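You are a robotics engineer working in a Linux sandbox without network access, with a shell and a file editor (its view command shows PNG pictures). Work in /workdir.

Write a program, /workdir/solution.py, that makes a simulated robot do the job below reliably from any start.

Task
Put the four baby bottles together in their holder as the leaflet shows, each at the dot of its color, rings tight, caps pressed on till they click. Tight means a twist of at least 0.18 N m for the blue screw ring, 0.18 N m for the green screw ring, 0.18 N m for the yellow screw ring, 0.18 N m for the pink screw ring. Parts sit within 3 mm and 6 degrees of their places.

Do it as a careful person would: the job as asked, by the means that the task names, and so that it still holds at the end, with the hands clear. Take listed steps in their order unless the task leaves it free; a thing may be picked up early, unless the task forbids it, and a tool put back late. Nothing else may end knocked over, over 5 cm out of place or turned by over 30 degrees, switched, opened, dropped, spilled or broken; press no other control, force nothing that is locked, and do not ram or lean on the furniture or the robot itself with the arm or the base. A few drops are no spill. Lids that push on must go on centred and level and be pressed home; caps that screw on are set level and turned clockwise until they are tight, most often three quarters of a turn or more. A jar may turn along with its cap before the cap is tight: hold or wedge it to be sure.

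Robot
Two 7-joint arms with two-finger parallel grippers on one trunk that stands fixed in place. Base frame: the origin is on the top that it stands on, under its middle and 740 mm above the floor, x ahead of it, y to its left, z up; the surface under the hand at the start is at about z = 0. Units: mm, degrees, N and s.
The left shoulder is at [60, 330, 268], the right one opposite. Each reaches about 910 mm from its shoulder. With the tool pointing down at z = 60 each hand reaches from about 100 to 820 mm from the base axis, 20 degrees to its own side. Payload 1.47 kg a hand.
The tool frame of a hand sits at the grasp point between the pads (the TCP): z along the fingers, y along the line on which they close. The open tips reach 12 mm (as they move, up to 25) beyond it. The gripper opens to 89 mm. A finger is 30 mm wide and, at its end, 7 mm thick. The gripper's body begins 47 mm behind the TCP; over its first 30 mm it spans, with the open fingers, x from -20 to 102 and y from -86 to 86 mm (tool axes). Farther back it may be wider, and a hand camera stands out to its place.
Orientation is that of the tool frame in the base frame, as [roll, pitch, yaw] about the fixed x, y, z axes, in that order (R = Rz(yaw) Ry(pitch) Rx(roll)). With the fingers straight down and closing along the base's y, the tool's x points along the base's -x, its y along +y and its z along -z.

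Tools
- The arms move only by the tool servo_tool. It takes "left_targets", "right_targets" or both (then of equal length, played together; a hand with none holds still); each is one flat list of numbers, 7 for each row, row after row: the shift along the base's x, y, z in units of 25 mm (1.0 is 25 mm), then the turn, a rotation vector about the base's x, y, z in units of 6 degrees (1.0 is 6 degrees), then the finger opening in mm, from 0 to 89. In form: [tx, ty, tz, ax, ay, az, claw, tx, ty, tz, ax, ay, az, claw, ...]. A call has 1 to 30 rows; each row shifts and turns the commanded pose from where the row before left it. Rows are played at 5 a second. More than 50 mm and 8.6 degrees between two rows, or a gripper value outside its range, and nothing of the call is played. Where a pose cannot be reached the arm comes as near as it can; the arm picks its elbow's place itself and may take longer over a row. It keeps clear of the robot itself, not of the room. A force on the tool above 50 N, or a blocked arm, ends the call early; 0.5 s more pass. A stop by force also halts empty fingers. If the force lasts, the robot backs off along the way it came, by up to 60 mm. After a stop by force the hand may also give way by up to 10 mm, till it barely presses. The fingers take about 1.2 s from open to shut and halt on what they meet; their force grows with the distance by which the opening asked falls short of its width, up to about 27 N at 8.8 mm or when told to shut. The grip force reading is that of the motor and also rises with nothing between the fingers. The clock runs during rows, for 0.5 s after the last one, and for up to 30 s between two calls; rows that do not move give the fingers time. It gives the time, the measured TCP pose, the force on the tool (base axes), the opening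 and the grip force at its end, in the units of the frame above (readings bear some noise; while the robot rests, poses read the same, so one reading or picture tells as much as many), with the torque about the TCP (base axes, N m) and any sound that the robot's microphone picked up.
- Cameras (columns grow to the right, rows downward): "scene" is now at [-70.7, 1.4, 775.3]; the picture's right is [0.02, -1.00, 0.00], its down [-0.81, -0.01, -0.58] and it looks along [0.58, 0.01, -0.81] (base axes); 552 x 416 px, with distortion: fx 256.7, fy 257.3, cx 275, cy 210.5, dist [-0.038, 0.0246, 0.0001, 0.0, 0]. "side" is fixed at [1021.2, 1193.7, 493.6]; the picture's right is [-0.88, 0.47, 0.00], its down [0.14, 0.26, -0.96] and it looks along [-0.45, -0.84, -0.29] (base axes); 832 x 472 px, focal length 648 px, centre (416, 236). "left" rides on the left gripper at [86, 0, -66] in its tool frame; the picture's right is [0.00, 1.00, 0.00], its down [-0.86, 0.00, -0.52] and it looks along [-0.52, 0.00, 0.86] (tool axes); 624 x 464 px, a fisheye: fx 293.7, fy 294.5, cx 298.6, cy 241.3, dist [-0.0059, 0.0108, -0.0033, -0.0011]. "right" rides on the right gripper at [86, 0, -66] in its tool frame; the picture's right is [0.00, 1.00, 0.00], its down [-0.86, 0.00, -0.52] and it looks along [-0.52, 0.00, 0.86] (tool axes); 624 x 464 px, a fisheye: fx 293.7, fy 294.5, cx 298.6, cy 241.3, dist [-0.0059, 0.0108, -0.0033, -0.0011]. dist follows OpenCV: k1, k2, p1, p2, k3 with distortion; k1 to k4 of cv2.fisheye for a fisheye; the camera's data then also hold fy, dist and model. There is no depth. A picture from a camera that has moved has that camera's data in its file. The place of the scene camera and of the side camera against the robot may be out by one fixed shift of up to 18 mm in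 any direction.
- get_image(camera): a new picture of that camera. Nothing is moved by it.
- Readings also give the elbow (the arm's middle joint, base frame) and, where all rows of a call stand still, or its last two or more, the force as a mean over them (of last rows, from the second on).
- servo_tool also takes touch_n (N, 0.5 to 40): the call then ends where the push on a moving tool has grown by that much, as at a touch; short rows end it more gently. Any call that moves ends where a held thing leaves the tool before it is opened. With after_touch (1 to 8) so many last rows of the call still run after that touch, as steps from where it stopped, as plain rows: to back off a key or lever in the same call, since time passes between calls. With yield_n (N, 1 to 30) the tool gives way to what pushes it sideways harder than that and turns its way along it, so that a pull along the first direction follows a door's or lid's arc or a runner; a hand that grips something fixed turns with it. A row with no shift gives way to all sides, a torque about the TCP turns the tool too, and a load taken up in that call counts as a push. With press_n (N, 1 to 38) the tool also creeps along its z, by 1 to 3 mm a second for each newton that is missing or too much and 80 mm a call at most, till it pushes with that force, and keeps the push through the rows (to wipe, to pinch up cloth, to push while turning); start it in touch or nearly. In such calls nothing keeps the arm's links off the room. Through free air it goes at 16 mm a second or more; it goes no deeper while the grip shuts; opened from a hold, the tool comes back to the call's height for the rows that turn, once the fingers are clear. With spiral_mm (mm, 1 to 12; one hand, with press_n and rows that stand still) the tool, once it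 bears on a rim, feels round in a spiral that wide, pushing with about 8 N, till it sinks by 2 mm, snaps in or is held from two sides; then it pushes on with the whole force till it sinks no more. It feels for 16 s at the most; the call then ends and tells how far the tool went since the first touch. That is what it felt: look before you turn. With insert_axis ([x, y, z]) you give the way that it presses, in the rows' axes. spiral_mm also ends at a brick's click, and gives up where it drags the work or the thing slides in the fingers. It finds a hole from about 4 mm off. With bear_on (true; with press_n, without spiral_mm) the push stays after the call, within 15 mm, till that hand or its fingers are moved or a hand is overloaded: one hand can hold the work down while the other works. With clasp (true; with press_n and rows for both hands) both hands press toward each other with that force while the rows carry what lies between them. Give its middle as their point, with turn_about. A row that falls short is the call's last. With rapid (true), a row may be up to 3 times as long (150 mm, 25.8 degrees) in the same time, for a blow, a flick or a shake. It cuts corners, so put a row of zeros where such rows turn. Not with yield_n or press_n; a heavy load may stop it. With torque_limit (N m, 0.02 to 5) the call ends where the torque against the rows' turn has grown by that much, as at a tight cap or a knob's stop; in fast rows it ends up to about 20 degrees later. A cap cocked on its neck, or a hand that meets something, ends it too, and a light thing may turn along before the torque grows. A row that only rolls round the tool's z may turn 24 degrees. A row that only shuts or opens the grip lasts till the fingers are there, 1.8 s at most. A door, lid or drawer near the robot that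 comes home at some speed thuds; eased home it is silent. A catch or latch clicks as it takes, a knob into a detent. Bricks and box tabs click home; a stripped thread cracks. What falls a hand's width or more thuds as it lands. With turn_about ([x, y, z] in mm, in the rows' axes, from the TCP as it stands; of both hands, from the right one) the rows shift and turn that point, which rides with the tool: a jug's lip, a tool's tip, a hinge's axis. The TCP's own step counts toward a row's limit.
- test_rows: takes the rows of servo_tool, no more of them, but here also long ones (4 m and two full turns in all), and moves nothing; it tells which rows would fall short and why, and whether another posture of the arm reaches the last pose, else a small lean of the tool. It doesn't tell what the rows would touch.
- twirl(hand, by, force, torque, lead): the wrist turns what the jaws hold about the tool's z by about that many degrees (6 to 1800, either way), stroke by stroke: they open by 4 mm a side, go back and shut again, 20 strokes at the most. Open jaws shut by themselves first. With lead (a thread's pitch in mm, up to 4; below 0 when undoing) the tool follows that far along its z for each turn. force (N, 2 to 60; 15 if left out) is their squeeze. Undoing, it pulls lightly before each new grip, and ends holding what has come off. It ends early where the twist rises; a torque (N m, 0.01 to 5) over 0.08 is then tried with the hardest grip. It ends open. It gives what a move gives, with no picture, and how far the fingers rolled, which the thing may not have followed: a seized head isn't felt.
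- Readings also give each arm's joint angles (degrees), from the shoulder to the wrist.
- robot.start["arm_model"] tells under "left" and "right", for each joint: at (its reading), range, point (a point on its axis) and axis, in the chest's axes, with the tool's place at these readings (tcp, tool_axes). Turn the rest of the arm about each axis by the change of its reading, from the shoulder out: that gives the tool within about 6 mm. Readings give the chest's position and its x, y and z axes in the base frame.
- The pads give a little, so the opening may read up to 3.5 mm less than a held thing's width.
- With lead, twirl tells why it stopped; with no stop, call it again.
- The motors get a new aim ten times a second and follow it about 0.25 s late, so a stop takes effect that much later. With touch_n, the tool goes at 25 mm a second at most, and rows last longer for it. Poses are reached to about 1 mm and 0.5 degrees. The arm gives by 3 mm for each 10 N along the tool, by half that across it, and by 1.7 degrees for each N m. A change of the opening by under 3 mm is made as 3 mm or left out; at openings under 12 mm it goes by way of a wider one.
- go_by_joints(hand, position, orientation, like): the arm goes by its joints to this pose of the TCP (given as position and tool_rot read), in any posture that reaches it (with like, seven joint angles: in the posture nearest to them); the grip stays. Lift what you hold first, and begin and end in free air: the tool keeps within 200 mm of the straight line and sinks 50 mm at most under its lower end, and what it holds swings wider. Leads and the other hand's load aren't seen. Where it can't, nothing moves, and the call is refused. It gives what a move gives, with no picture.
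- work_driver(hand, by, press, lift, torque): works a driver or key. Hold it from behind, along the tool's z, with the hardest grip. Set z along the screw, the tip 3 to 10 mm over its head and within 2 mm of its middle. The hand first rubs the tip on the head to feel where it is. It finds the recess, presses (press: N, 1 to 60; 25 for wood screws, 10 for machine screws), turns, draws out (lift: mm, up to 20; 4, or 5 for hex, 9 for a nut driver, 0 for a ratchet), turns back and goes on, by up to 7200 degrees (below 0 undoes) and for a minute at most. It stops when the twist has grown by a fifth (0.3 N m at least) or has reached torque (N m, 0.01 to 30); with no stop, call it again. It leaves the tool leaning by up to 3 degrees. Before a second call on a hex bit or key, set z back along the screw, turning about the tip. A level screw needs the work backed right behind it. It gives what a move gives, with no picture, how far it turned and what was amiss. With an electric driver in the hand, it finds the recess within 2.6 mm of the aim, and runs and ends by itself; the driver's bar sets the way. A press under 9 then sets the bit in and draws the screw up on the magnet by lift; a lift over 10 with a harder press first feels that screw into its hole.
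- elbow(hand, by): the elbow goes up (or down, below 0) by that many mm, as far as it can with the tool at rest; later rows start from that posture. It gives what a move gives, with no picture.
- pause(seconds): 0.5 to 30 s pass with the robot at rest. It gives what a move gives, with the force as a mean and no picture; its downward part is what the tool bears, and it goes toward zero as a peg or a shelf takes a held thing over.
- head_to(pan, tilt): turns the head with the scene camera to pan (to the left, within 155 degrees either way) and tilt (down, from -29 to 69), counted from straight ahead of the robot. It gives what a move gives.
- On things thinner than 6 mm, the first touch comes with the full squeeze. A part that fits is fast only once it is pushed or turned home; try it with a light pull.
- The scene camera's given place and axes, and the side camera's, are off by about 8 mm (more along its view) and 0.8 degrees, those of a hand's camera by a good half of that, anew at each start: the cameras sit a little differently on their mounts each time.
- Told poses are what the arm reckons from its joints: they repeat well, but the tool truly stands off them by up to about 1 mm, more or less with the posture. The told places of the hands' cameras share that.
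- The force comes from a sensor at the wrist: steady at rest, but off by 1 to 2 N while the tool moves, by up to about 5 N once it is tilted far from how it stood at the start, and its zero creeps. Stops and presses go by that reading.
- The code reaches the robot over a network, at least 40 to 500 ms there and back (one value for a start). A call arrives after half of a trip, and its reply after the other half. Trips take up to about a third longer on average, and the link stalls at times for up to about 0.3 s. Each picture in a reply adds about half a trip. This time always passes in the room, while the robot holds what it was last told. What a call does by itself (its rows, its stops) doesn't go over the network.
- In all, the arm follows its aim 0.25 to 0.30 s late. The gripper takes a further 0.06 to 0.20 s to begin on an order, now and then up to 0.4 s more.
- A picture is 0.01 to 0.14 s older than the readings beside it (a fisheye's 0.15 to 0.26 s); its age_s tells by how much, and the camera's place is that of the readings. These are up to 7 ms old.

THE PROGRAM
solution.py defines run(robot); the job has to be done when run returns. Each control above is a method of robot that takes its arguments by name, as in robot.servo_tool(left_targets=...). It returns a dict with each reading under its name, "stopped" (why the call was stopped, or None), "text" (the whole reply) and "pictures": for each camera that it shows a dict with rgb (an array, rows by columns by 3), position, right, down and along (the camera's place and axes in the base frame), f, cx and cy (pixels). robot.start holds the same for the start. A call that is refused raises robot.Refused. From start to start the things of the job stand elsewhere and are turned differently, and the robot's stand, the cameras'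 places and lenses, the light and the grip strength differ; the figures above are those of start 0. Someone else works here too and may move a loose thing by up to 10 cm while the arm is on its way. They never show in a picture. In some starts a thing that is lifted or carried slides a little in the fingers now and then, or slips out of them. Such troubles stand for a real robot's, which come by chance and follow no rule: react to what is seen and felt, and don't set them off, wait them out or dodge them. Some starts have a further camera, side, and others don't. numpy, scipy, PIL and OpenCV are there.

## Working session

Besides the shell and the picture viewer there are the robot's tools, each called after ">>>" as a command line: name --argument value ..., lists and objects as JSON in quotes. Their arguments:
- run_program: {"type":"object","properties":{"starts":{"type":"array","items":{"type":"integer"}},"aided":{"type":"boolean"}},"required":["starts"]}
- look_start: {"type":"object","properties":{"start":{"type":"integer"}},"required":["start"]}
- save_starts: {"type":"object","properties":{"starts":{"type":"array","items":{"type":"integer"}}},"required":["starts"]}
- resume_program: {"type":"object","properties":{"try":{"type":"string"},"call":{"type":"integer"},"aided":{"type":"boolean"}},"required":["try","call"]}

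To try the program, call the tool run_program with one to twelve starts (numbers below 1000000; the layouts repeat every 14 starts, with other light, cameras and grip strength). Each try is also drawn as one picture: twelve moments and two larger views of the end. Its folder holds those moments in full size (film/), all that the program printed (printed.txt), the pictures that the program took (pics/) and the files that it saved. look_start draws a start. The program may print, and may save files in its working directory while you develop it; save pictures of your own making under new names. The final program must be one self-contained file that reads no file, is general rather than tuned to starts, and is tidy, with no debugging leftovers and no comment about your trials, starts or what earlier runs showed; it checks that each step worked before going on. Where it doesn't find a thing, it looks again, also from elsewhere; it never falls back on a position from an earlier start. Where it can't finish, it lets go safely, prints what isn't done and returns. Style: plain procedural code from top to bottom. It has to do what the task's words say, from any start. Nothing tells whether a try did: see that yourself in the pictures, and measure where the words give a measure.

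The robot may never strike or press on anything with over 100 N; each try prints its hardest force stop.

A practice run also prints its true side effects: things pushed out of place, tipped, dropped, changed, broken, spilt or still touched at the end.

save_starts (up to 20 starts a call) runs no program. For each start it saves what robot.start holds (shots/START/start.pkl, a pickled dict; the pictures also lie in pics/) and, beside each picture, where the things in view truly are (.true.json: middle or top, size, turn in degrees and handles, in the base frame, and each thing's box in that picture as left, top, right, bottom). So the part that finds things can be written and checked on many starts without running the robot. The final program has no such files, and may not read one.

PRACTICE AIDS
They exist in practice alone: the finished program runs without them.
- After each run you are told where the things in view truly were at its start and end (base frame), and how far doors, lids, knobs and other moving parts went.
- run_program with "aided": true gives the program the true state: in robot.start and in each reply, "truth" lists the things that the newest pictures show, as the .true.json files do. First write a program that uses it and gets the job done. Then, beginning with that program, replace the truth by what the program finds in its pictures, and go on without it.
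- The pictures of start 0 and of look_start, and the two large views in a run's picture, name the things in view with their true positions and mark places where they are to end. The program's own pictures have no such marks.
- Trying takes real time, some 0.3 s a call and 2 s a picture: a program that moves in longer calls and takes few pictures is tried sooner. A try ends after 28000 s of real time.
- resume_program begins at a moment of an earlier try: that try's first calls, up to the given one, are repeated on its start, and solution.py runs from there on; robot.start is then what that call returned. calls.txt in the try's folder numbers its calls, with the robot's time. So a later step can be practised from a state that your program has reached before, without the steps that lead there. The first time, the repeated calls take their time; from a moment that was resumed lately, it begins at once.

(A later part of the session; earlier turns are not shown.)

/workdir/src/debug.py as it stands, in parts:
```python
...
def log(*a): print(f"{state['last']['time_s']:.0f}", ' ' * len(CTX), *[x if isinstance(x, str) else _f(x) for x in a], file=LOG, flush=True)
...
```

```bash
cd /workdir && sed -n 325,440p src/job.py
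```

```text
            spots.append(level[gap < 42.0] + (WELL_Z if kind == "bottle" else PARTS[kind]["meet"]) * UP)
    spots = np.concatenate(spots)
    return spots[(np.min([apart(spots, SHOULDER[hand]) for hand in HANDS], 0) < REACH) & ~by_leaflet(spots)]


def inspect(kind, colour, place):
    """Look at a place from three sides; returns the likeliest poses of the part there as (score, middle, axis, views).

    A tube may also have slid back into its stand. A doubtful pose is given up after three grips in vain."""
    hand, views = min(HANDS, key=lambda h: (cramped(OTHER[h], place), abs(apart(SHOULDER[h], place) - 450.0))), []
    park(OTHER[hand])
    state["grip"][hand] = OPEN
    outward, holder = bearing(place - SHOULDER[hand]), state["wells"].mean(0)[:2]
    offset = place[:2] - 20.0 * heading(outward) - holder
    z = SAFE_Z if abs(offset @ heading(state["facing"])) < 140.0 else 260.0
    above = within(hand, at(holder + unit(offset) * min(np.linalg.norm(offset), 400.0), z), 340.0, 660.0)
    travel(hand, above, outward - 65.0, z)
    for yaw in (-65.0, 0.0, 65.0):
        roll(hand, outward + yaw)
        views.append(look(hand))
        spot_holder(views[-1])
    hits = search_fallen(views, kind, tint_of(kind, colour), landing_spots(kind, place, 110.0, 2.5))
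    if kind == "tube" and state["taken at"] is not None:
        hits += [(score, foot + PARTS[kind]["height"] / 2 * UP, UP) for score, foot in search(views[1], kind, "white", state["taken at"], 6.0)]
    return [(score, middle, axis, views) for score, middle, axis in hits
            if score > CERTAIN or sum(apart(middle, position) < 60.0 for position, _ in state["tried"]) < 3]


def fallen_sightings(kind, colour):
    """Yield places where the part may lie: where it left the hand, then those that new views suggest."""
    if state["left at"] is not None:
        yield state["left at"]
    for view in survey():
        hits = search_fallen([view], kind, tint_of(kind, colour), landing_spots(kind, view["eye"], 280.0, 3.5))
        yield from (place for score, place, _ in hits[:3] if score > 0.62)


def find_fallen(kind, colour):
    """The middle and the axis of the part, however it rests, and the views that show it."""
    best, seen = (LIKELY,), []
    for place in fallen_sightings(kind, colour):
        if all(apart(place, other) > 40.0 for other in seen):
            seen.append(place)
            try:
                best = max([best, *inspect(kind, colour, place)], key=lambda item: item[0])
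            except Trouble:
                withdraw()
        if best[0] > (LIKELY if place is state["left at"] and not state["tried"] else CERTAIN):
            break
    if len(best) == 1:
        raise Trouble(f"the {kind} was not found")
    return best[1:]


def obstacles(views, middle):
    """Upright cylinders (x, y, radius, top) that fill the holder and what else stands round a fallen part."""
    found = [(*place[:2], radius, top) for place, stack in zip(state["wells"], stack_tops())
             for radius, top in ((55.0, PLATE_Z), (33.0, WELL_Z), (27.5, stack))]
    for view, (kind, tint) in itertools.product(views, sorted({(kind, tint_of(kind, c)) for kind in PARTS for c in COLOURS})):
        found += [(*place[:2], width(kind) / 2, place[2] + PARTS[kind]["height"]) for score, place in search(view, kind, tint, middle, 160.0)
                  if score > 0.8 and loose(place) and apart(place, middle) > 35.0]
    return np.array(found)


def girth(kind):
    """The least and the greatest opening with which a fallen part is held; a tube is taken by its stem."""
    return (2.5, 14.0) if kind == "tube" else (PARTS[kind]["gap"] - 7.0, width(kind) + 3.0)


def hand_balls(positions, rotations, kind):
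    """Centres and radii of the balls that fill the hand, open for this part, in each of these poses, the fingertips last."""
    gap = girth(kind)[1] + 11.0
    fingertips = [(x, y * (gap / 2 + 4.0), tip(gap - 14.0) - 4.0, 4.0) for y in (-1.0, 1.0) for x in (-11.0, 11.0)]
    balls = np.array(HAND + fingertips)
    return positions[:, None] + balls[:, :3] @ rotations.transpose(0, 2, 1), balls[:, 3]


def clearance(centres, radii, floor, things):
    """How far each set of balls keeps off the floor and off the cylinders."""
    gaps = np.maximum(centres[..., 2:] - things[:, 3], apart(centres[:, :, None], things) - things[:, 2]).min(2)
    return (np.minimum(gaps, centres[..., 2] - floor) - radii).min(1)


def grips(kind, middle, axis):
    """Tool poses for grips across the part from above or aslant, and how far each lies off the best hold."""
    backs = np.arange(10.0, 22.5, 1.5) if kind == "tube" else np.arange(0.0, 28.0, 3.0)
    choices = np.meshgrid(np.arange(36), np.radians(np.arange(-175.0, 181.0, 5.0)), backs, WAISTS[kind])
    rolls, leans, backs, heights = (values.reshape(-1, 1) for values in choices)
    closing = spokes(36)[rolls[:, 0], :2] @ np.linalg.svd([axis])[2][1:]
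    pointing = np.sin(leans) * np.cross(axis, closing) - np.cos(leans) * axis
    positions = middle + (heights - PARTS[kind]["height"] / 2) * axis - backs * pointing
    rotations = np.stack([np.cross(closing, pointing), closing, pointing], -1)
    depths = ((PARTS[kind]["height"] - heights) * np.cos(leans) - backs)[:, 0]
    fit_for_use = (pointing[:, 2] < -0.5) & (np.abs(closing[:, 2]) < 0.7) & (depths < DEEPEST)
    return positions[fit_for_use], rotations[fit_for_use], (backs + np.abs(WAISTS[kind][0] - heights) / 3.0)[fit_for_use, 0]


def lean_for(rotations, axis):
    """The tool's lean at which a part that is gripped in this way stands upright, from -160 to 200 degrees."""
    return wrap(np.degrees(np.arctan2(rotations[..., 0] @ axis, -rotations[..., 2] @ axis)) - 20.0) + 20.0


def passable(kind, lean):
    """Whether the other hand can take the part by its top from a grip with this lean."""
    return (lean > 97.0) | (lean < -72.0) & (lean > -125.0) if kind == "tube" else (lean > 137.0) & (kind in ("ring", "cap"))


def plan_grip(hand, kind, middle, axis, things):
    """The pose for a grip that is clear of all else, has not failed before, and lets the part be stood up best."""
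    positions, rotations, off = grips(kind, middle, axis)
    centres, radii = hand_balls(positions, rotations, kind)
    floor = middle[2] - rest_height(kind, axis[2])[0]
    clear = np.min([clearance(centres - back * rotations[:, None, :, 2], radii, floor, things) for back in (0.0, 40.0)], 0)
    lean = lean_for(rotations, axis)
    tilt = np.abs(lean - np.clip(lean, *LEANS))
    if kind == "tube":
```

```bash
cd /workdir && cat src/vision.py src/fallen.py src/debug.py
```

```text
# ---------------------------------------------------------------- seeing

def mounted(view, mount):
    """The view with its camera shifted (mm) and turned (degrees) along the camera's own axes."""
    told = view["told"]
    axes = Rotation.from_matrix(np.stack([told["right"], told["down"], told["along"]], 1)).as_matrix()
    return dict(view, eye=told["position"] + axes @ mount[:3], axes=axes @ turn(mount[3:]))


def develop(picture, mount):
    """A hand camera's picture with its tints and its field of edges (directions doubled, contrast evened out)."""
    light = np.log(cv2.GaussianBlur(picture["rgb"].astype(np.float32), (0, 0), 0.8) + 4.0)
    red, green, blue = np.moveaxis(light, -1, 0)
    chroma = red - (green + blue) / 2 + 0.866j * (green - blue)
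    palest = light.min(-1)
    grey = chroma[palest >= np.percentile(palest, 75)]
    white = np.median(grey.real) + 1j * np.median(grey.imag)
    hue, depth = (np.angle(chroma - white, deg=True) + 60) % 360 - 60, np.abs(chroma - white)
    tints = {name: ((hue >= a) & (hue <= b) & (depth >= c) & (depth <= d) & (light.max(-1) > 3.3)).astype(np.uint8)
             for name, (a, b, c, d) in TINTS.items()}
    light = np.dstack([light.mean(-1), chroma.real, chroma.imag]).astype(np.float32)
    slope = cv2.Scharr(light, -1, 1, 0) + 1j * cv2.Scharr(light, -1, 0, 1)
    edges = (slope ** 2) @ np.array([1.0, 0.5, 0.5], np.float32)
    edges /= cv2.GaussianBlur(np.abs(edges), (0, 0), 2.0) + 3.0 * np.median(np.abs(edges[palest >= np.median(palest)]))
    return mounted({"told": picture, "tints": tints, "depth": depth, "gone": [], "hits": {}, "trusted": mount.any(),
                    "light": light[..., 0].copy(), "edges": np.dstack([edges.real, edges.imag])}, mount)


def look(hand):
    picture = state["robot"].get_image(camera=hand)["pictures"][hand]
    return develop(picture, state["mount"].get(hand, np.zeros(6)))


def project(view, points):
    """Pixels of points given in the base frame."""
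    lens = view["told"]
    x, y, z = np.moveaxis((points - view["eye"]) @ view["axes"], -1, 0)
    radial = np.hypot(x, y) + 1e-9
    angle = np.arctan2(radial, z)
    scale = angle * np.polyval([*lens["dist"][::-1], 1.0], angle ** 2) / radial
    return np.stack([lens["cx"] + lens["f"] * x * scale, lens["cy"] + lens["fy"] * y * scale], -1)


def unproject(view, pixels, z):
    """Points at the given height that show at these pixels."""
    lens = view["told"]
    x, y = (pixels[..., 0] - lens["cx"]) / lens["f"], (pixels[..., 1] - lens["cy"]) / lens["fy"]
    angle = radial = np.hypot(x, y) + 1e-9
    for _ in range(4):
        angle = radial / np.polyval([*lens["dist"][::-1], 1.0], angle ** 2)
    rays = np.stack([x / radial * np.sin(angle), y / radial * np.sin(angle), np.cos(angle)], -1) @ view["axes"].T
    return view["eye"] + rays * ((z - view["eye"][2]) / np.minimum(rays[..., 2:], -1e-3))


def sample(image, pixels):
    return np.concatenate([cv2.remap(image, pixels[first:first + 30000].astype(np.float32), None, cv2.INTER_LINEAR)
                           for first in range(0, len(pixels), 30000)])


def spokes(count):
    return np.vstack([heading(np.arange(count) * 360.0 / count), np.zeros(count)]).T


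def outlines(view, kind, places, count):
    """Points on the edges of an upright thing at each of the places, and the edges' directions there."""
    outward, offsets = spokes(count), places - view["eye"]
    points = []
    for circles in EDGES[kind]:
        radii, heights = np.array(circles, float).T
        outer = (((offsets @ outward.T)[..., None] + radii) / (-offsets[:, 2, None, None] - heights)).argmax(-1)
        points.append(places[:, None] + radii[outer, None] * outward + heights[outer, None] * UP)
    return np.concatenate(points, 1), np.tile(np.cross(UP, outward), (len(points), 1))


def follows(view, points, along):
    """How well the picture's edges follow each set of points in its directions: 0 by chance, over 1 at best."""
    pixels = project(view, points)
    run = (project(view, points + 0.1 * along) - pixels) @ np.array([1.0, 1j])
    edges = sample(view["edges"], pixels) @ np.array([1.0, 1j])
    return -(edges * (run.conj() / (np.abs(run) + 1e-9)) ** 2).real.mean(1)


def match(view, kind, places, count=48):
    return follows(view, *outlines(view, kind, places, count))


def tinted(view, kind, tint, places):
    """The share of a thing at each of the places that has this tint."""
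    radius, height = SKIN[kind]
    return sample(view["tints"][tint], project(view, places[:, None] + radius * spokes(10) + height * UP)).mean(1)


def grid(middle, span, step):
    steps = np.arange(-(span // step), span // step + 1) * step
    return middle + np.stack(np.meshgrid(steps, steps, [0.0]), -1).reshape(-1, 3)


def fit(view, kind, near, span):
    """The level place near the given one that a thing fits best, and how well."""
    for step in (1.0, 0.2):
        places = grid(near, span, step)
        scores = match(view, kind, places)
        near, span = places[scores.argmax()], 1.1
    return near, scores.max()


def filled(view, kind, tint, place):
    """How well the tint fills the outline of a thing at this place and keeps within it, from 0 to 1."""
    pixels = project(view, outlines(view, kind, place[None], 48)[0][0, :48])
    middle = (pixels.min(0) + pixels.max(0)) / 2
    sizes = np.array([0.2, 0.5, 0.82, 1.25])[:, None, None]
    core, half, brim, beyond = sample(view["tints"][tint], middle + sizes * (pixels - middle)).mean(1)
    inside = brim if kind in ("ring", "bottle") else brim * (core + half) / 2
    return np.sqrt(inside) * (1.0 - beyond if tint in COLOURS else 1.0)


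def levels(kind):
    """The heights at which a loose part's foot may be: on a board or on the table, a tube's in its stand."""
    return (PLATE_Z + 3.0,) if kind == "tube" else (PLATE_Z, 0.0)


def search(view, kind, tint, near=None, span=500.0):
    """The likeliest places of a part that stands upright, as (score, place), the best first. Flat sights are left out."""
    height, found = view["eye"][2] - PLATE_Z - SKIN[kind][1], []
    for z in levels(kind):
        places = grid(at(view["eye"] if near is None else near, z), span, height / 130.0)
        places = places[apart(places, view["eye"]) < 1.35 * height]
        scores = np.zeros(len(places))
        for first in range(0, len(places), 4000):
            likely = first + np.flatnonzero(tinted(view, kind, tint, places[first:first + 4000]) > 0.45)
            scores[likely] = match(view, kind, places[likely], count=16) if len(likely) else 0.0
        for _ in range(12):
            if scores.max(initial=0.0) > 0.3:
                place, score = fit(view, kind, places[scores.argmax()], height / 130.0)
                found.append((score * filled(view, kind, tint, place), place))
                scores[apart(places, place) < 20.0] = 0.0
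    return sorted(found, key=lambda item: -item[0])


def fit_heights(view, kind, near):
    """Like fit, once for each height at which the foot may be; the thing stays on the line of sight."""
    middle = near + SKIN[kind][1] * UP - view["eye"]
    return [fit(view, kind, near + middle * (z - near[2]) / middle[2], 3.0) for z in levels(kind)]


def dots(view):
    """Pixel and place of everything that looks like a dot on the holder, by colour."""
    found = {colour: [] for colour in COLOURS}
    for colour in COLOURS:
        count, labels, stats, _ = cv2.connectedComponentsWithStats(view["tints"][colour])
        for label in np.flatnonzero((stats[:, 4] > 20) & (stats[:, 4] < 4000)):
            rows, columns = np.nonzero(labels == label)
            weights = view["depth"][rows, columns]
            core = weights > 0.55 * np.percentile(weights, 80)
            pixels = np.stack([columns, rows], 1)
            radii = 2 * np.sqrt(np.abs(np.linalg.eigvalsh(np.cov(unproject(view, pixels[core], DOT_Z)[:, :2].T))))
            if np.all(np.abs(radii - DOT_RADIUS) < 1.5):
                pixel = np.average(pixels, 0, weights)
                found[colour].append((pixel, unproject(view, pixel, DOT_Z)))
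    return found


# ---------------------------------------------------------------- seeing a part that has fallen

def unit(vectors):
    return vectors / (np.linalg.norm(vectors, axis=-1, keepdims=True) + 1e-9)


def edge_marks(kind, across, up):
    """Points on a part's rims and on its outline for an eye in this direction, and the edges' directions there."""
    corners, points, along = np.array(WALLS[kind], float), [], []
    for before, corner, after in zip(np.roll(corners, 1, 0), corners, np.roll(corners, -1, 0)):
        outward = spokes(1 + int(corner[0] * 6.0))
        bend = wrap(bearing(after - corner) - bearing(corner - before))
        faces = [higher * across * outward[:, 0] - wider * up for wider, higher in (corner - before, after - corner)]
        outward = outward[(corner[0] > 0.0) & (bend > 0.0) & ((bend > 45.0) | (faces[0] * faces[1] <= 0.0))]
        points += [corner[0] * outward + corner[1] * UP]
        along += [np.cross(UP, outward)]
        wider, higher = after - corner
        if abs(wider * up) < abs(higher * across) and corner[0] + after[0] > 0.0:
            shares = np.arange(0.5, np.hypot(wider, higher))[:, None] / np.hypot(wider, higher)
            for side in (-1.0, 1.0):
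                outward = at(heading(side * np.degrees(np.arccos(wider * up / (higher * across)))), 0.0)
                points += [corner[0] * outward + corner[1] * UP + shares * (wider * outward + higher * UP)]
                along += [np.tile(unit(wider * outward + higher * UP), (len(shares), 1))]
    return np.concatenate(points), np.concatenate(along)


@functools.cache
def contours(kind):
    """The edge marks that the part itself does not hide, from its middle, for an eye 0, 2, ... 180 degrees off its axis."""
    wall = cv2.fillPoly(np.zeros((420, 130), np.uint8), [(np.array(WALLS[kind]) * 4 + [0, 8]).astype(np.int32)], 1)
    wall, table = cv2.erode(wall, np.ones((5, 5))), []
    for up, across in heading(np.arange(0.0, 181.0, 2.0)).T:
        points, along = edge_marks(kind, across, up)
        rays = points[:, None] + np.outer(np.arange(1.0, 110.0, 0.5), [across, 0.0, up])
        hidden = sample(wall, np.stack([apart(rays, np.zeros(2)) * 4, rays[..., 2] * 4 + 8], -1)).any(1)
        shown = np.flatnonzero(~hidden | (kind == "cap" and up < 0.6))
        shown = shown[np.linspace(0, len(shown) - 1, 96).astype(int)]
        table.append((points[shown] - PARTS[kind]["height"] / 2 * UP, along[shown]))
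    return np.array(table)


def contour(view, kind, middles, axes, stride=1):
    """Points on the visible edges of a part with each of these middles and axes, and the edges' directions."""
    sights = unit(view["eye"] - middles)
    sideways = unit(np.cross(axes, sights))
    frames = np.stack([np.cross(sideways, axes), sideways, axes], 1)
    angles = np.degrees(np.arccos((axes * sights).sum(1)))
    marks = contours(kind)[np.rint(angles / 2.0).astype(int), :, ::stride] @ frames[:, None]
    return middles[:, None] + marks[:, 0], marks[:, 1]


def shows(view, kind, middles, axes, stride=1):
    """How well a part shows in each of these poses. A tube's stem, unless its head hides it, is lighter than both its sides."""
    scores = follows(view, *contour(view, kind, middles, axes, stride))
    if kind != "tube":
        return scores
    sideways = 7.0 * unit(np.cross(axes, view["eye"] - middles))[:, None]
    stem = middles[:, None] + np.arange(-34.0, 15.0, 6.0)[:, None] * axes[:, None]
    left, core, right = (sample(view["light"], project(view, stem + side * sideways)) for side in (-1.0, 0.0, 1.0))
    lighter = np.tanh((core - np.maximum(left, right)) / 0.05).mean(1)
    return scores * np.where(axes[:, 2] > 0.9, 0.45, 0.5 + 0.5 * lighter)


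def rest_height(kind, up):
    """How high a part's middle lies over its lowest point, by the upward share of its axis."""
    radii, heights = np.array(WALLS[kind]).T
    return (np.outer(np.sqrt(np.abs(1.0 - up ** 2)), radii) - np.outer(up, heights - PARTS[kind]["height"] / 2)).max(1)


def shade(tint, axis_up):
    """A white part that lies on its side takes on some colour from the board under it."""
    return "pale" if tint == "white" and abs(axis_up) < 0.85 else tint


def refine(views, kind, tint, middle, axis):
    """The pose near the given one that the views bear out best, one of three being allowed to be hidden."""
    nudges = np.array(list(itertools.product((0.0, -1.0, 1.0), repeat=5)))
    sight, floor = middle - np.mean([view["eye"] for view in views], 0), middle[2] - rest_height(kind, axis[2])
    for step in (3.0, 3.0, 3.0, 2.0, 2.0, 1.5, 1.0, 1.0, 0.5):
        middles = middle + step * nudges[:, :3] @ [[1.0, 0.0, 0.0], [0.0, 1.0, 0.0], sight / sight[2]]
        axes = unit(axis + 2.0 * step / max(PARTS[kind]["height"], 40.0) * nudges[:, 3:] @ np.linalg.svd([axis])[2][1:])
        scores = np.sort([shows(view, kind, middles, axes) for view in views], 0)
        scores = np.average(scores, 0, [0.5, 1.0, 1.0][-len(views):])
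        lowest = middles[:, 2] - rest_height(kind, axes[:, 2])
        scores -= 0.05 * (np.maximum(-1.0 - lowest, 0.0) + np.maximum(lowest - floor - 7.0, 0.0))
        middle, axis = middles[scores.argmax()], axes[scores.argmax()]
    radius, height = SKIN[kind]
    skin = middle + (height - PARTS[kind]["height"] / 2) * axis + radius * spokes(12)[:, :2] @ np.linalg.svd([axis])[2][1:]
    share = max(sample(view["tints"][shade(tint, axis[2])], project(view, skin[None])).mean() for view in views)
    return scores.max() * np.sqrt(min(share + 0.2, 1.0)) / np.interp(axis[2] ** 2, (0.0, 1.0), MATCHES[kind]), middle, axis


def search_fallen(views, kind, tint, spots):
    """The likeliest poses of a part that rests in any way on one of the spots, as (score, middle, axis), the best first."""
    found, best, core = [], [], 2.0 if kind == "tube" else SKIN[kind][0]
    for view, tilt in itertools.product(views, RESTS[kind]):
        up, across = heading(tilt)
        places = spots + rest_height(kind, up) * UP
        likely = sample(view["tints"][shade(tint, up)], project(view, places[:, None] + core * spokes(6))).mean(1) > 0.4
        if kind == "tube":
            busy = cv2.blur(np.linalg.norm(view["edges"], axis=-1), (15, 15))
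            likely &= sample(busy, project(view, places[:, None] + SKIN[kind][0] * spokes(6))).mean(1) > 0.3
        places = places[likely]
        for axis in across * spokes(1 + int(across * max(PARTS[kind]["height"], 40.0) * 0.6)) + up * UP if len(places) else ():
            scores = shows(view, kind, places, np.tile(axis, (len(places), 1)), 3)
            found += [(scores[k], places[k], axis) for k in np.argsort(-scores)[:20]]
    for _, middle, axis in sorted(found, key=lambda item: -item[0]):
        if len(best) < 30 and all(np.linalg.norm(middle - other) > 12.0 or axis @ way < 0.85 for other, way in best):
            best.append((middle, axis))
    return sorted((refine(views, kind, tint, *guess) for guess in best), key=lambda item: -item[0])




# ---- development wrapper
import pickle, traceback, time as _time
LOG = open('log.txt', 'w'); REC = []; CTX = []
np.set_printoptions(precision=1, suppress=True, linewidth=250)
def _f(x):
    if isinstance(x, dict): return '{..}'
    if isinstance(x, (tuple, list)): return '(' + ' '.join(_f(y) for y in x) + ')'
    if isinstance(x, np.ndarray): return '[' + ','.join(f'{y:.1f}' for y in x.ravel()) + ']' if x.size < 9 else 'M'
    if isinstance(x, (float, np.floating)): return f'{x:.2f}'
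    return str(x)[:150]
def log(*a): print(f"{state['last']['time_s']:.0f}", ' ' * len(CTX), *[x if isinstance(x, str) else _f(x) for x in a], file=LOG, flush=True)
def _wrap(name, enter=True, only=None):
    f = globals()[name]
    def g(*a, **k):
        show = only is None or CTX and CTX[-1] in only
        if enter and show: log('>' + name, a)
        CTX.append(name)
        try: r = f(*a, **k)
        finally: CTX.pop()
        if show and r is not None: log('<' + name, *([] if enter else [a]), r)
        return r
    globals()[name] = g
_play, _look, _run = play, look, run
def play(hand, poses, **o):
    r = _play(hand, poses, **o); l = state['last']; _truth(l)
    odd = [x for x in l['text'].split('\n') if 'short' in x or not x.startswith(('left', 'right', 'chest', 'head', 'time_s', 'stopped', 'hardest', 'stops')) and x.strip()]
    if r or odd or CTX and CTX[-1] in ('press', 'stroke', 'sink', 'fingers', 'ease', 'roll', 'pick_fallen', 'turn_over'):
        log('.' + (CTX[-1] if CTX else ''), reading(hand, 'position'), reading(hand, 'tool_rot'), 'F', reading(hand, 'ft_force'), 'Mz', l[hand + '_moment'][2], 'g', l[hand + '_finger_gap'], l[hand + '_grasp_force'], (r or '').split('; the commanded')[0][-90:], ' '.join(odd)[-250:] + (str(l[hand + '_joint angles']) if 'short' in l['text'] else ''))
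    return r
_note = note
def note(reply):
    if 'leant' in reply['text'] and CTX and CTX[-1] == 'by_joints' or 'heard' in reply['text'] and CTX and CTX[-1] == 'by_joints': log('.joints', ' '.join(x for x in reply['text'].split('\n') if 'leant' in x or 'heard' in x))
    return _note(reply)
_bj = by_joints
def by_joints(hand, position, rotation, joints):
    CTX.append('by_joints')
    try: r = _bj(hand, position, rotation, joints)
    finally: CTX.pop()
    if not r: log('REFUSED', hand, position, joints)
    return r
def _truth(reply):
    if not state['held'] or 'truth' not in reply: return
    p, r = pose(state['held']['hand']); kind = state['held']['kind']
    near = [(np.linalg.norm(np.array(t['centre']) - p), i) for i, t in enumerate(reply['truth']) if 'centre' in t and kind in t['name']]
    if not near: return
    t = reply['truth'][min(near)[1]]
    if min(near)[0] < 90: log('TRUE', CTX[-1] if CTX else '', t['name'], (np.array(t['centre']) - p) @ r, 'tilt', t.get('tilt'), 'exp', state['held']['foot'] + PARTS[kind]['height'] / 2 * upright(0, state['held']['lean'])[2])
    b = [u for u in reply['truth'] if u['name'] == state['job'][1] + ' baby bottle']
    if min(near)[0] < 75 and b and kind != 'bottle' and 'lower' in CTX and np.linalg.norm(np.subtract(t['centre'], b[0]['centre'])[:2]) < 20: log('OFF', kind, np.subtract(t['centre'], b[0]['centre']) @ r)
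def look(hand):
    reply = state['robot'].get_image(camera=hand); _truth(reply)
    v = develop(reply['pictures'][hand], state['mount'].get(hand, np.zeros(6))); REC.append((list(CTX), state.get('job'), hand, v['told'], pose(hand), state['mount'].get(hand), state.get('wells'), state.get('facing'), (state['held'] or {}).get('foot'), reply.get('truth'))); log('look', len(REC) - 1, hand, pose(hand)[0], 'q', reading(hand, 'joint angles').round())
    return v
_mount = mount
ONLY = None
ARM = {'left': {'at': [42.49, 18.37, 4.17, 83.54, -1.34, 78.18, -133.25], 'range': [[-175.0, 175.0], [-116.0, 118.0], [-175.0, 175.0], [-3.0, 181.0], [-175.0, 175.0], [-95.0, 178.0], [-175.0, 175.0]], 'point': [[60.0, 330.0, 0.0], [60.0, 330.0, 0.0], [128.1, 267.6, 278.1], [162.1, 231.2, 261.6], [404.1, -23.2, 267.1], [404.1, -23.2, 267.1], [456.2, -78.5, 170.0]], 'axis': [[0.0, 0.0, -1.0], [0.6755, 0.7374, 0.0], [-0.2324, 0.2129, -0.949], [0.7246, 0.6888, -0.0229], [-0.6708, 0.7126, 0.2055], [0.7281, 0.6855, -0.0001], [0.0005, -0.0003, 1.0]], 'slides': [False, False, False, False, False, False, False], 'tcp': [456.1, -78.4, 20.2], 'tool_axes': [[-1.0, -0.0003, 0.0005], [-0.0003, 1.0, 0.0003], [-0.0005, 0.0003, -1.0]]}, 'right': {'at': [-79.79, -15.29, -7.99, 121.82, -2.22, 73.31, 93.11], 'range': [[-175.0, 175.0], [-116.0, 118.0], [-175.0, 175.0], [-3.0, 181.0], [-175.0, 175.0], [-95.0, 178.0], [-175.0, 175.0]], 'point': [[60.0, -330.0, 0.0], [60.0, -330.0, 0.0], [46.3, -254.0, 282.7], [48.0, -304.6, 296.4], [64.2, -654.6, 272.4], [64.2, -654.6, 272.4], [68.3, -730.5, 175.4]], 'axis': [[0.0, 0.0, 1.0], [0.9842, 0.1773, 0.0], [-0.0468, 0.2595, 0.9646], [0.9984, 0.0436, 0.0367], [0.0523, -0.9566, -0.2867], [0.9985, 0.0547, -0.0004], [-0.0004, -0.0005, -1.0]], 'slides': [False, False, False, False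, False, False, False], 'tcp': [68.2, -730.6, 25.6], 'tool_axes': [[-1.0, -0.0004, 0.0004], [-0.0004, 1.0, -0.0005], [-0.0004, -0.0005, -1.0]]}}
def mount(kind, colour, *a):
    if ONLY and kind not in ONLY and (kind, colour) not in ONLY: return None
    state['job'] = kind, colour
    return _mount(kind, colour, *a)
for n in ('mount', 'calibrate', 'hover', 'pick', 'set_on', 'stroke', 'press_home', 'put_back', 'screw_ring', 'fasten', 'change_posture', 'lower', 'recover', 'pick_fallen', 'turn_over', 'square', 'pick_by_knob'):
    if n in globals(): _wrap(n)
for n in ('fit_heights',): _wrap(n, False)
_wrap('inspect', False, ())
_sf, _pg = search_fallen, plan_grip
def search_fallen(views, kind, tint, spots):
    t = _time.process_time(); r = _sf(views, kind, tint, spots)
    tr = [(np.array(u['centre']), u.get('tilt')) for u in REC[-1][9] or [] if kind in u['name'] and r and apart(np.array(u['centre']), r[0][1]) < 20]
    log('SF', len(views), kind, *[f'{s:.2f} {_f(m)} t{np.degrees(np.arccos(a[2])):.0f}' for s, m, a in r[:1] + [x for x in r if apart(x[1], r[0][1]) > 15 or x[2] @ r[0][2] < .8][:1]], 'true', tr, f'cpu{_time.process_time() - t:.0f}')
    return r
def plan_grip(hand, kind, middle, axis, things):
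    t = _time.process_time(); p, r = _pg(hand, kind, middle, axis, things)
    log('PLAN', p, 'z', r[:, 2] * 10, 'x', r[:, 0] * 10, 'needed', lean_for(r, axis), 'clear', clearance(*hand_balls(p[None], r[None], kind), middle[2] - rest_height(kind, axis[2])[0], things)[0], 'n', len(things) - 12)
    return p, r
class Trouble(Exception):
    def __init__(self, text): super().__init__(text); log('!trouble', text)
for n in ('press', 'sink', 'fingers', 'ease', 'roll', 'overlook', 'swing', 'search'): _wrap(n, False, ())
_wrap('fit', False, ('set_on', 'fasten', 'hover', 'hand_over'))
def run(robot):
    if 'arm_model' not in robot.start: robot.start['arm_model'] = ARM
    try: _run(robot)
    except Exception: log(traceback.format_exc()); print(traceback.format_exc()[-400:])
    log('mounts', *state['mount'].values())
    pickle.dump(REC, open('rec.pkl', 'wb'))
```

```bash
cd /workdir && cat /tmp/sq.py /tmp/drop2.py /tmp/drop4.py; cat sm.sh lg.sh rc.sh; ls runs | tail -20; ls runs/044*
```

```text
def assemble():
    find_holder(); calibrate('right'); state['job']='tube','green'; state['ring']['green']=107.5
    for _ in range(3):
        try:
            if holding(): set_on('green')
            log('RESULT', str(fasten('right','tube','green'))); break
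        except Trouble: withdraw()
    look('right')

DROPPED = set(); RNG = []
def drop(colour):
    hand, kind = state['held']['hand'], state['held']['kind']
    if not RNG: RNG.append(np.random.default_rng(int(abs(reading('left', 'joint angles').sum()) * 1000)))
    p = reading(hand, 'position'); poses = line(hand, at(well(colour), p[2]), step=30.0)
    k = int(RNG[0].integers(0, len(poses))); rows = []
    for i, (q, r) in enumerate(poses[:k + 1]):
        rows += [*((q - p) / 25.0), 0, 0, 0, state['grip'][hand] if i < k else state['held']['gap'] + 12]; p = q
    state['grip'][hand] = float(state['held']['gap'] + 12)
    state['last'] = state['robot'].servo_tool(**{hand + '_targets': [float(x) for x in rows]})
    state['last'] = state['robot'].pause(seconds=2.0)
    log('DROP', kind, colour, p); state['left at'] = p; state['aim'][hand] = pose(hand)
    raise Trouble('dropped on purpose')
_set_on = set_on
def set_on(colour):
    key = state['held']['kind'], colour
    if key not in DROPPED and WANTED(*key):
        DROPPED.add(key); drop(colour)
    return _set_on(colour)

WANTED = lambda kind, colour: colour == 'blue' and kind != 'bottle' or (kind, colour) in (('tube', 'pink'), ('cap', 'pink'))
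def assemble():
    find_holder()
    for hand in HANDS[::-1]: calibrate(hand)
    for kind, following in zip(PARTS, [*PARTS, None][1:]):
        for colour in ('blue', 'pink'):
            if state['next'][colour] == kind:
                wrong = mount(kind, colour); log('RESULT', kind, colour, str(wrong))
                if not wrong: state['next'][colour] = following
#!/bin/bash
# summary of runs: sm.sh PREFIX
for r in runs/$1*; do echo "== $r $(tail -1 $r/log.txt | cut -d' ' -f1)s $(cat $r/printed.txt | tr '\n' ';' | cut -c1-300)"
awk '/>mount/{j=$3" "$4} /!trouble|Trace|Error|SLID|thud|crack|>hand_over|>put_back|blocked|left the tool/{print $1,j,substr($0,index($0,$2))}' $r/log.txt | sed 's/\[-\?1[78][0-9.]*,[-0-9.]*,/[/; s/stopped in row [0-9]* ([a-z]* hand): //' | cut -c1-${2:-150} | head -${3:-14}; done
#!/bin/bash
sed 's/({\.\.} /(/; s/stopped in row [0-9]* ([a-z]* hand): //; s/the force on the tool changed by as much as was asked/TOUCH/; s/^\([0-9]*\) */\1 /; s/\[-\?180.0,/[180,/' runs/$1/log.txt | cut -c1-${2:-200}
#!/bin/bash
# recovery story of a run: rc.sh RUN [from] [to] [width]
awk -v a=${2:-0} -v b=${3:-99999} '$1>=a && $1<=b' runs/$1/log.txt | grep -E 'DROP|RESULT|SF 3|PLAN|!trouble|<pick_fallen|\.(pick_fallen|turn_over).*(stopped|reach)|>turn_over|>put_back|<hover|<fasten|<lower|Error|thud' | sed 's/^\([0-9]*\) */\1 /; s/stopped in row [0-9]* ([a-z]* hand): //; s/the force on the tool changed by as much as was asked/TOUCH/; s/\.[0-9]\([],]\)/\1/g; s/ cpu[0-9]*//; s/ Mz [-0-9.]*//; s/the fingers did not get round the fallen/MISS/' | awk '{k=$2 $3 $4 $5; if (k!=p || $2!="!trouble") print; p=k}' | cut -c1-${4:-130}
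041_start195
041_start196
041_start198
041_start199
041_start200
041_start202
041_start204
041_start211
042_start299
042_start300
042_start301
042_start302
042_start303
042_start304
042_start305
042_start306
042_start307
042_start308
043_start303
044_start303
calls.txt
film
film.png
log.txt
pics
printed.txt
rec.pkl
solution.py
```

```bash
cd /workdir && ./lg.sh 044_start303 220 | head -80; echo; ./lg.sh 042_start303 200 | awk '/>mount \(tube green/{f=1} f' | head -70
```

```text
310 look 0 left [456.2,274.8,319.7] q [8.0,-15.0,0.0,118.0,0.0,78.0,8.0]
314 look 1 right [434.6,-396.5,320.2] q [-12.0,-19.0,2.0,121.0,0.0,78.0,-10.0]
314 >calibrate (right)
316 look 2 right [415.8,-147.2,239.7] q [27.0,-14.0,1.0,129.0,0.0,64.0,-34.0]
319 look 3 right [416.1,-147.8,239.7] q [23.0,-14.0,4.0,129.0,1.0,64.0,86.0]
322 look 4 right [415.5,-147.9,280.3] q [29.0,-15.0,-1.0,124.0,-0.0,71.0,27.0]
326 look 5 right [416.0,-147.9,149.3] q [28.0,-7.0,-1.0,138.0,0.0,49.0,26.0]
326 >fasten (right tube green)
329 look 6 right [347.1,-149.2,199.3] q [30.0,-24.0,3.0,145.0,1.0,59.0,30.0]
329 <fit (tube [377.4,-149.1,42.7] 9.00) ([381.0,-147.9,42.7] 1.32)
329 <fit (bottle [377.4,-149.1,10.0] 3.00) ([378.2,-148.3,10.0] 0.81)
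329 >press_home (right tube [381.0,-147.9,42.7] 0.56)
331 .fingers [347.5,-149.2,199.3] [180,0.1,0.8] F [-0.3,-0.1,-0.6] Mz 0.00 g 0.00 20.90  
334 .sink [381.2,-148.7,147.3] [180,0.1,0.4] F [-0.5,-0.3,-0.4] Mz 0.01 g 0.00 21.00  
335 .sink [381.4,-147.6,146.4] [180,0.0,0.4] F [-0.3,-0.2,0.1] Mz 0.00 g 0.00 20.70 TOUCH 
337 .press [381.1,-147.9,145.9] [179.9,-0.1,0.7] F [1.0,0.8,16.7] Mz 0.00 g 0.00 21.70  
339 .press [382.1,-147.5,145.5] [179.9,-0.4,0.9] F [-1.5,0.0,38.9] Mz 0.00 g 0.00 22.10  
341 .ease [380.9,-148.3,146.3] [179.9,-0.1,0.9] F [-0.3,0.2,0.4] Mz 0.01 g 0.00 21.20  
343 <press_home False
343 >pick_by_knob (right [381.0,-147.9,120.2] [-0.2,-0.1,1.0])
348 >pick (right tube [397.1,-142.5,44.1] [-0.2,-0.1,1.0])
350 .sink [377.5,-149.5,144.4] [-176.1,-11.9,-0.7] F [-0.4,0.1,-0.8] Mz 0.00 g 33.90 0.10  
352 .sink [377.0,-149.1,140.0] [-175.9,-11.8,-0.9] F [-0.6,-0.2,0.2] Mz 0.01 g 33.90 0.00 TOUCH 
354 .fingers [377.0,-149.0,141.2] [-175.8,-11.8,-1.0] F [0.0,0.2,-0.4] Mz 0.00 g 19.90 27.90  
356 TRUE pick vent tube [-1.5,-1.0,59.4] tilt 1 exp [-0.3,0.0,60.4]
356 !trouble the tube did not go home
357 TRUE  vent tube [-1.4,-1.2,59.8] tilt 1 exp [-0.3,0.0,60.4]
357 >set_on (green)
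358 TRUE overlook vent tube [-2.1,-1.3,59.8] tilt 1 exp [-0.3,0.0,60.4]
358 look 7 right [347.1,-150.2,237.8] q [30.0,-26.0,2.0,140.0,1.0,66.0,30.0]
358 <fit (bottle [375.5,-149.5,10.0] 3.00) ([379.5,-147.5,10.0] 0.28)
358 <fit (well [375.5,-149.5,10.0] 3.00) ([375.7,-149.5,10.0] 1.79)
358 !trouble the place for the tube does not show
359 TRUE  vent tube [-1.4,-1.2,59.8] tilt 1 exp [-0.3,0.0,60.4]
359 >set_on (green)
359 TRUE overlook vent tube [-2.4,-0.6,60.0] tilt 1 exp [-0.3,0.0,60.4]
359 look 8 right [345.4,-150.5,238.0] q [30.0,-26.0,2.0,140.0,1.0,66.0,30.0]
359 <fit (bottle [376.5,-149.3,10.0] 3.00) ([380.5,-147.3,10.0] 0.28)
359 <fit (well [376.5,-149.3,10.0] 3.00) ([376.5,-149.5,10.0] 1.83)
359 !trouble the place for the tube does not show
360 TRUE  vent tube [-2.4,-0.6,59.9] tilt 1 exp [-0.3,0.0,60.4]
360 TRUE  vent tube [-2.4,-0.6,59.9] tilt 1 exp [-0.3,0.0,60.4]
360 look 9 right [345.4,-150.5,237.9] q [30.0,-26.0,2.0,140.0,1.0,66.0,30.0]
362 TRUE  vent tube [-2.3,-0.2,59.6] tilt 1 exp [-0.3,0.0,60.4]
362 >put_back ()
364 TRUE put_back vent tube [-1.5,-0.6,59.7] tilt 1 exp [-0.3,0.0,60.4]
368 TRUE sink vent tube [-2.3,-0.3,59.3] tilt 1 exp [-0.3,0.0,60.4]
368 .sink [381.3,-147.3,161.3] [180,0.0,-1.0] F [0.4,-0.2,0.1] Mz 0.00 g 19.90 27.70 TOUCH 
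369 .fingers [381.3,-147.4,161.2] [180,0.0,-1.0] F [0.0,0.0,-0.4] Mz 0.01 g 33.50 0.10  
370 look 10 right [380.9,-147.9,200.0] q [28.0,-18.0,2.0,140.0,1.0,58.0,30.0]
373 mounts [-0.9,0.0,-4.9,-0.2,0.5,-0.2]

256 >mount (tube green)
256 >hover (right tube green [564.2,-441.3,13.0] 0.00)
263 look 34 right [544.4,-441.7,165.0] q [-12.0,9.0,-1.0,117.0,0.0,54.0,-13.0]
263 <fit_heights (tube [564.0,-441.1,13.0]) (([564.0,-441.1,13.0] 1.83))
266 look 35 right [563.7,-441.7,127.6] q [-12.0,15.0,-1.0,115.0,0.0,50.0,-12.0]
266 <fit (tube [564.0,-441.1,13.0] 3.00) ([564.0,-441.1,13.0] 1.45)
266 <hover [564.0,-441.1,13.0]
266 >pick (right tube [564.0,-441.1,13.0])
268 .sink [564.3,-440.4,115.3] [179.9,-0.4,-0.8] F [-0.3,0.1,-0.3] Mz 0.01 g 33.90 0.10  
269 .sink [564.1,-441.4,111.0] [180,0.1,-0.3] F [-0.3,0.3,-0.2] Mz 0.01 g 33.90 0.00 TOUCH 
272 .fingers [564.3,-441.3,111.9] [180,0.1,-0.3] F [-0.4,0.5,-0.3] Mz 0.01 g 19.90 27.70  
274 >set_on (green)
276 look 36 right [347.6,-152.0,237.6] q [31.0,-26.0,1.0,140.0,0.0,66.0,31.0]
276 <fit (bottle [378.3,-150.0,10.0] 3.00) ([378.7,-149.6,10.0] 1.26)
276 <fit (well [378.3,-150.0,10.0] 3.00) ([377.9,-149.8,10.0] 0.88)
280 >lower (right tube [378.9,-149.6,141.6])
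284 .sink [379.5,-149.0,146.0] [-179.8,0.1,0.7] F [-0.1,0.0,-0.4] Mz 0.01 g 19.90 27.90  
285 .sink [381.0,-148.6,143.6] [-179.5,-0.3,0.2] F [-0.4,0.0,-0.2] Mz 0.01 g 19.90 28.00 TOUCH 
285 <lower 2.00
287 .fingers [379.8,-149.6,143.4] [180,-0.3,0.2] F [-0.4,-0.2,-0.4] Mz 0.00 g 33.50 0.00  
288 >fasten (right tube green)
290 look 37 right [347.8,-149.8,200.3] q [30.0,-24.0,2.0,145.0,1.0,59.0,30.0]
290 <fit (tube [376.9,-148.7,42.7] 3.00) ([379.1,-147.7,42.7] 1.28)
290 <fit (bottle [376.9,-148.7,10.0] 3.00) ([376.5,-148.1,10.0] 0.91)
290 >press_home (right tube [379.1,-147.7,42.7] 0.57)
292 .fingers [348.0,-149.8,200.7] [-179.8,0.1,0.7] F [-0.2,0.0,-0.6] Mz 0.01 g 0.00 22.10  
295 .sink [379.5,-148.1,148.6] [180,-0.1,0.6] F [-0.3,0.1,-0.5] Mz 0.01 g 0.00 22.10  
296 .sink [379.1,-147.2,146.4] [180,-0.2,0.6] F [0.1,-0.2,-0.3] Mz 0.01 g 0.00 22.40 TOUCH 
298 .press [379.3,-147.6,145.9] [179.7,0.1,0.4] F [0.3,1.2,17.0] Mz 0.00 g 0.00 21.90  
301 .press [380.6,-146.9,145.7] [179.7,0.0,0.5] F [-1.2,0.3,37.3] Mz 0.01 g 0.00 22.20  
302 .press [381.1,-146.8,145.6] [179.7,-0.1,0.5] F [-2.5,-0.2,40.9] Mz 0.01 g 0.00 22.00  
304 .ease [379.5,-147.6,147.2] [179.8,0.4,0.4] F [-0.2,-0.2,-0.5] Mz -0.01 g 0.00 22.30  
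305 !trouble the tube did not go home
305 >fasten (right tube green)
307 look 38 right [346.9,-148.9,200.0] q [31.0,-24.0,1.0,145.0,1.0,59.0,31.0]
307 <fit (tube [377.4,-150.0,42.7] 3.00) ([380.8,-149.4,42.7] 1.27)
307 <fit (bottle [377.4,-150.0,10.0] 3.00) ([378.2,-149.8,10.0] 0.85)
307 >press_home (right tube [380.8,-149.4,42.7] 0.58)
309 .fingers [347.0,-148.8,200.0] [180,0.1,0.5] F [-0.3,0.0,-0.5] Mz 0.00 g 0.00 20.60  
312 .sink [380.4,-149.1,148.3] [179.9,-0.4,1.0] F [-0.4,-0.1,-0.3] Mz 0.01 g 0.00 20.80  
314 .sink [381.6,-148.8,146.6] [180,0.1,1.0] F [-0.7,-0.3,0.2] Mz 0.00 g 0.00 21.20 TOUCH 
316 .press [380.6,-149.5,145.9] [180,-0.3,0.3] F [0.9,0.9,18.3] Mz 0.00 g 0.00 21.60  
318 .press [380.9,-149.0,145.4] [-179.9,-0.5,0.2] F [0.5,-0.1,36.3] Mz 0.00 g 0.00 21.80  
319 .press [381.2,-148.9,145.4] [-179.9,-0.6,0.2] F [-0.4,-0.4,38.6] Mz 0.00 g 0.00 21.90  
321 .ease [379.7,-149.2,146.6] [180,-0.2,0.2] F [0.0,0.2,0.1] Mz 0.00 g 0.00 20.40  
322 !trouble the tube did not go home
322 >fasten (right tube green)
324 look 39 right [347.4,-150.4,200.6] q [30.0,-24.0,2.0,145.0,1.0,59.0,31.0]
324 <fit (tube [377.0,-149.6,42.7] 3.00) ([379.4,-149.0,42.7] 1.31)
324 <fit (bottle [377.0,-149.6,10.0] 3.00) ([376.8,-149.4,10.0] 0.93)
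324 >press_home (right tube [379.4,-149.0,42.7] 0.53)
326 .fingers [347.6,-150.3,200.6] [-179.9,-0.2,0.6] F [-0.4,-0.2,-0.4] Mz 0.01 g 0.00 22.40  
329 .sink [378.8,-148.5,148.5] [180,0.0,0.2] F [0.0,0.1,-0.3] Mz 0.01 g 0.00 22.60  
330 .sink [379.7,-148.7,146.4] [180,0.0,0.2] F [-0.7,0.1,0.4] Mz 0.00 g 0.00 22.50 TOUCH 
332 .press [378.9,-149.0,146.0] [179.8,0.0,0.6] F [0.6,0.8,16.9] Mz 0.00 g 0.00 22.10  
334 .press [379.8,-148.5,145.4] [179.8,-0.3,0.7] F [-1.3,0.1,37.6] Mz 0.01 g 0.00 21.50  
336 .press [380.3,-148.4,145.3] [179.9,-0.4,0.7] F [-2.4,-0.5,41.0] Mz 0.01 g 0.00 22.10  
338 .ease [379.6,-148.8,146.5] [179.9,0.1,0.8] F [-0.5,-0.1,0.5] Mz 0.00 g 0.00 22.70  
339 !trouble the tube did not go home
339 >fasten (right tube green)
341 look 40 right [347.1,-149.4,200.1] q [29.0,-24.0,3.0,145.0,1.0,59.0,30.0]
341 <fit (tube [377.3,-149.9,42.7] 3.00) ([380.1,-149.5,42.7] 1.24)
341 <fit (bottle [377.3,-149.9,10.0] 3.00) ([377.3,-149.9,10.0] 0.85)
341 >press_home (right tube [380.1,-149.5,42.7] 0.62)
343 .fingers [347.1,-149.5,200.2] [179.9,0.1,0.7] F [-0.4,-0.3,-0.4] Mz 0.02 g 0.00 22.90  
346 .sink [379.0,-149.9,147.9] [-179.7,-0.4,0.7] F [-0.3,-0.4,-0.6] Mz 0.01 g 0.00 22.90  
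347 .sink [380.1,-149.3,146.5] [-179.6,0.0,0.2] F [-0.6,-0.1,0.1] Mz 0.01 g 0.00 23.00 TOUCH 
349 .press [380.4,-149.3,145.8] [179.7,-0.1,0.8] F [0.1,0.7,18.8] Mz 0.01 g 0.00 22.70  
351 .press [381.1,-148.9,145.5] [179.7,-0.2,0.8] F [-1.4,0.0,37.3] Mz 0.02 g 0.00 21.60  
352 .press [381.4,-148.8,145.5] [179.7,-0.2,0.8] F [-2.2,0.0,39.4] Mz 0.00 g 0.00 22.10  
```

```bash
cd /workdir && cat > /tmp/st.py <<'E'
import glob,re,numpy as np
rows=[]
for r in sorted(glob.glob('runs/04[0-2]_*')+glob.glob('runs/03[6-9]_*')):
    try: L=open(r+'/log.txt').read().split('\n')
    except: continue
    short=None
    for i,l in enumerate(L):
        if '<lower' in l: short=l.split()[-1]
        if '>press_home' in l and ' tube ' in l:
            fit=[x for x in L[max(0,i-4):i] if '<fit (tube' in x]
            if not fit: continue
            n=[np.array(eval(x)) for x in re.findall(r'\[[-0-9.,]*\]',fit[-1])]
            off=np.linalg.norm(n[0]-n[1])
            seg=L[i+1:i+14]
            t=[x for x in seg if '.sink' in x]
            k=[j for j,x in enumerate(seg) if '.ease' in x]
            if not k: continue
            seg=seg[:k[0]]
            t=[x for x in seg if '.sink' in x]; p=[x for x in seg if '.press' in x]
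            z=lambda x: eval(re.findall(r'\[[-0-9.,]*\]',x)[0])[2]
            rows.append((r[5:],float(short or 0),off,z(t[-1]),z(p[-1]),float(fit[-1].split()[-1][:-1])))
a=np.array([r[1:] for r in rows]); ok=np.array(['303' not in r[0] for r in rows])
np.set_printoptions(precision=2,suppress=True)
print(len(a)); 
for q in (0,1,5,50,95,99,100): print(q,np.percentile(a[ok],q,axis=0))
for r in rows:
    if '303' not in r[0] and (r[2]>1.8 or r[3]>145.6 or r[4]>143): print(r)
E
./py /tmp/st.py
```

```text
0Traceback (most recent call last):
  File "/tmp/st.py", line 25, in <module>
    for q in (0,1,5,50,95,99,100): print(q,np.percentile(a[ok],q,axis=0))
                                                         ~^^^^
IndexError: arrays used as indices must be of integer (or boolean) type
```

```bash
cd /workdir && sed -i "s/if '>press_home' in l and ' tube ' in l:/if '>press_home' in l and 'tube' in l:/; s/k=\[j for j,x in enumerate(seg) if '.ease' in x\]/k=[j for j,x in enumerate(seg) if '.ease' in x]/" /tmp/st.py; grep -n -A8 '>press_home' runs/042_start299/log.txt | head -24 | cut -c1-150; grep -B4 '>press_home' runs/042_start299/log.txt | head -5 | cut -c1-150
```

```text
164:363    >press_home (right tube [189.8,-381.7,42.7] -46.19)
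165-365      .fingers [185.0,-363.0,199.7] [179.9,0.1,-46.5] F [0.4,-0.1,-0.1] Mz -0.01 g 0.00 21.20  
166-368      .sink [190.1,-381.9,147.8] [179.9,0.2,-46.5] F [0.0,-0.1,0.1] Mz 0.00 g 0.00 20.70  
167-370      .sink [190.4,-382.0,145.1] [179.9,0.2,-46.4] F [-0.3,-0.2,0.9] Mz 0.00 g 0.00 22.00 stopped in row 5 (right hand): the force on the tool 
168-372      .press [190.3,-381.5,141.9] [-179.9,0.0,-46.0] F [-0.9,1.0,13.3] Mz -0.01 g 0.00 21.70  
169-373      .press [190.9,-381.8,141.6] [-179.9,0.0,-46.0] F [-3.9,2.2,37.2] Mz -0.03 g 0.00 22.00  
170-375      .press [191.2,-381.8,141.6] [-179.9,0.0,-46.0] F [-4.5,2.4,40.0] Mz -0.02 g 0.00 22.20  
171-376      .ease [190.0,-381.3,145.1] [-180.0,0.0,-46.0] F [-0.1,0.0,-0.1] Mz 0.00 g 0.00 20.90  
172-378   <fasten True
--
201:447    >press_home (right tube [191.2,-125.4,42.7] 0.82)
202-449      .fingers [161.1,-125.3,199.6] [179.8,0.0,0.7] F [-0.1,-0.1,0.4] Mz -0.01 g 0.00 23.30  
203-452      .sink [190.4,-125.2,148.1] [180.0,-0.1,1.3] F [0.2,-0.3,0.3] Mz 0.00 g 0.00 22.50  
204-453      .sink [191.4,-124.7,145.2] [-179.9,-0.1,0.7] F [-0.2,-0.2,0.1] Mz -0.01 g 0.00 22.30 stopped in row 5 (right hand): the force on the tool
205-456      .press [190.8,-125.4,143.6] [-179.9,0.1,0.8] F [1.1,1.6,14.1] Mz -0.01 g 0.00 22.40  
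206-458      .press [191.4,-125.7,141.4] [179.6,0.4,0.8] F [-1.5,0.5,32.7] Mz 0.00 g 0.00 22.20  
207-459      .press [191.5,-124.8,141.5] [179.6,0.3,0.8] F [-1.6,-1.8,38.8] Mz -0.01 g 0.00 22.00  
208-461      .ease [190.9,-126.4,145.4] [179.9,0.2,0.8] F [-0.2,-0.1,0.4] Mz -0.01 g 0.00 22.60  
209-462   <fasten True
--
236:514    >press_home (right tube [189.8,-296.8,42.7] -10.35)
237-516      .fingers [181.2,-282.6,199.8] [-180.0,-0.2,-10.2] F [-0.1,-0.1,-0.1] Mz -0.01 g 0.00 22.60  
238-519      .sink [190.3,-296.7,148.5] [180.0,0.1,-10.1] F [-0.1,0.0,0.3] Mz -0.01 g 0.00 22.60  
239-521      .sink [190.7,-296.8,145.2] [180.0,0.0,-10.1] F [0.0,-0.2,0.9] Mz -0.01 g 0.00 22.50 stopped in row 4 (right hand): the force on the tool 
362     REFUSED right [185.8,-362.9,200.0] [-38.6,-38.7,13.0,154.3,-171.0,-63.9,-166.2]
363     look 40 right [185.0,-363.0,199.8] q [-35.0,-38.0,11.0,154.0,-172.0,-64.0,-164.0]
363    <fit ({..} tube [189.0,-379.9,42.7] 3.00) ([189.8,-381.7,42.7] 1.34)
363    <fit ({..} bottle [189.0,-379.9,10.0] 3.00) ([187.6,-379.1,10.0] 0.74)
363    >press_home (right tube [189.8,-381.7,42.7] -46.19)
```

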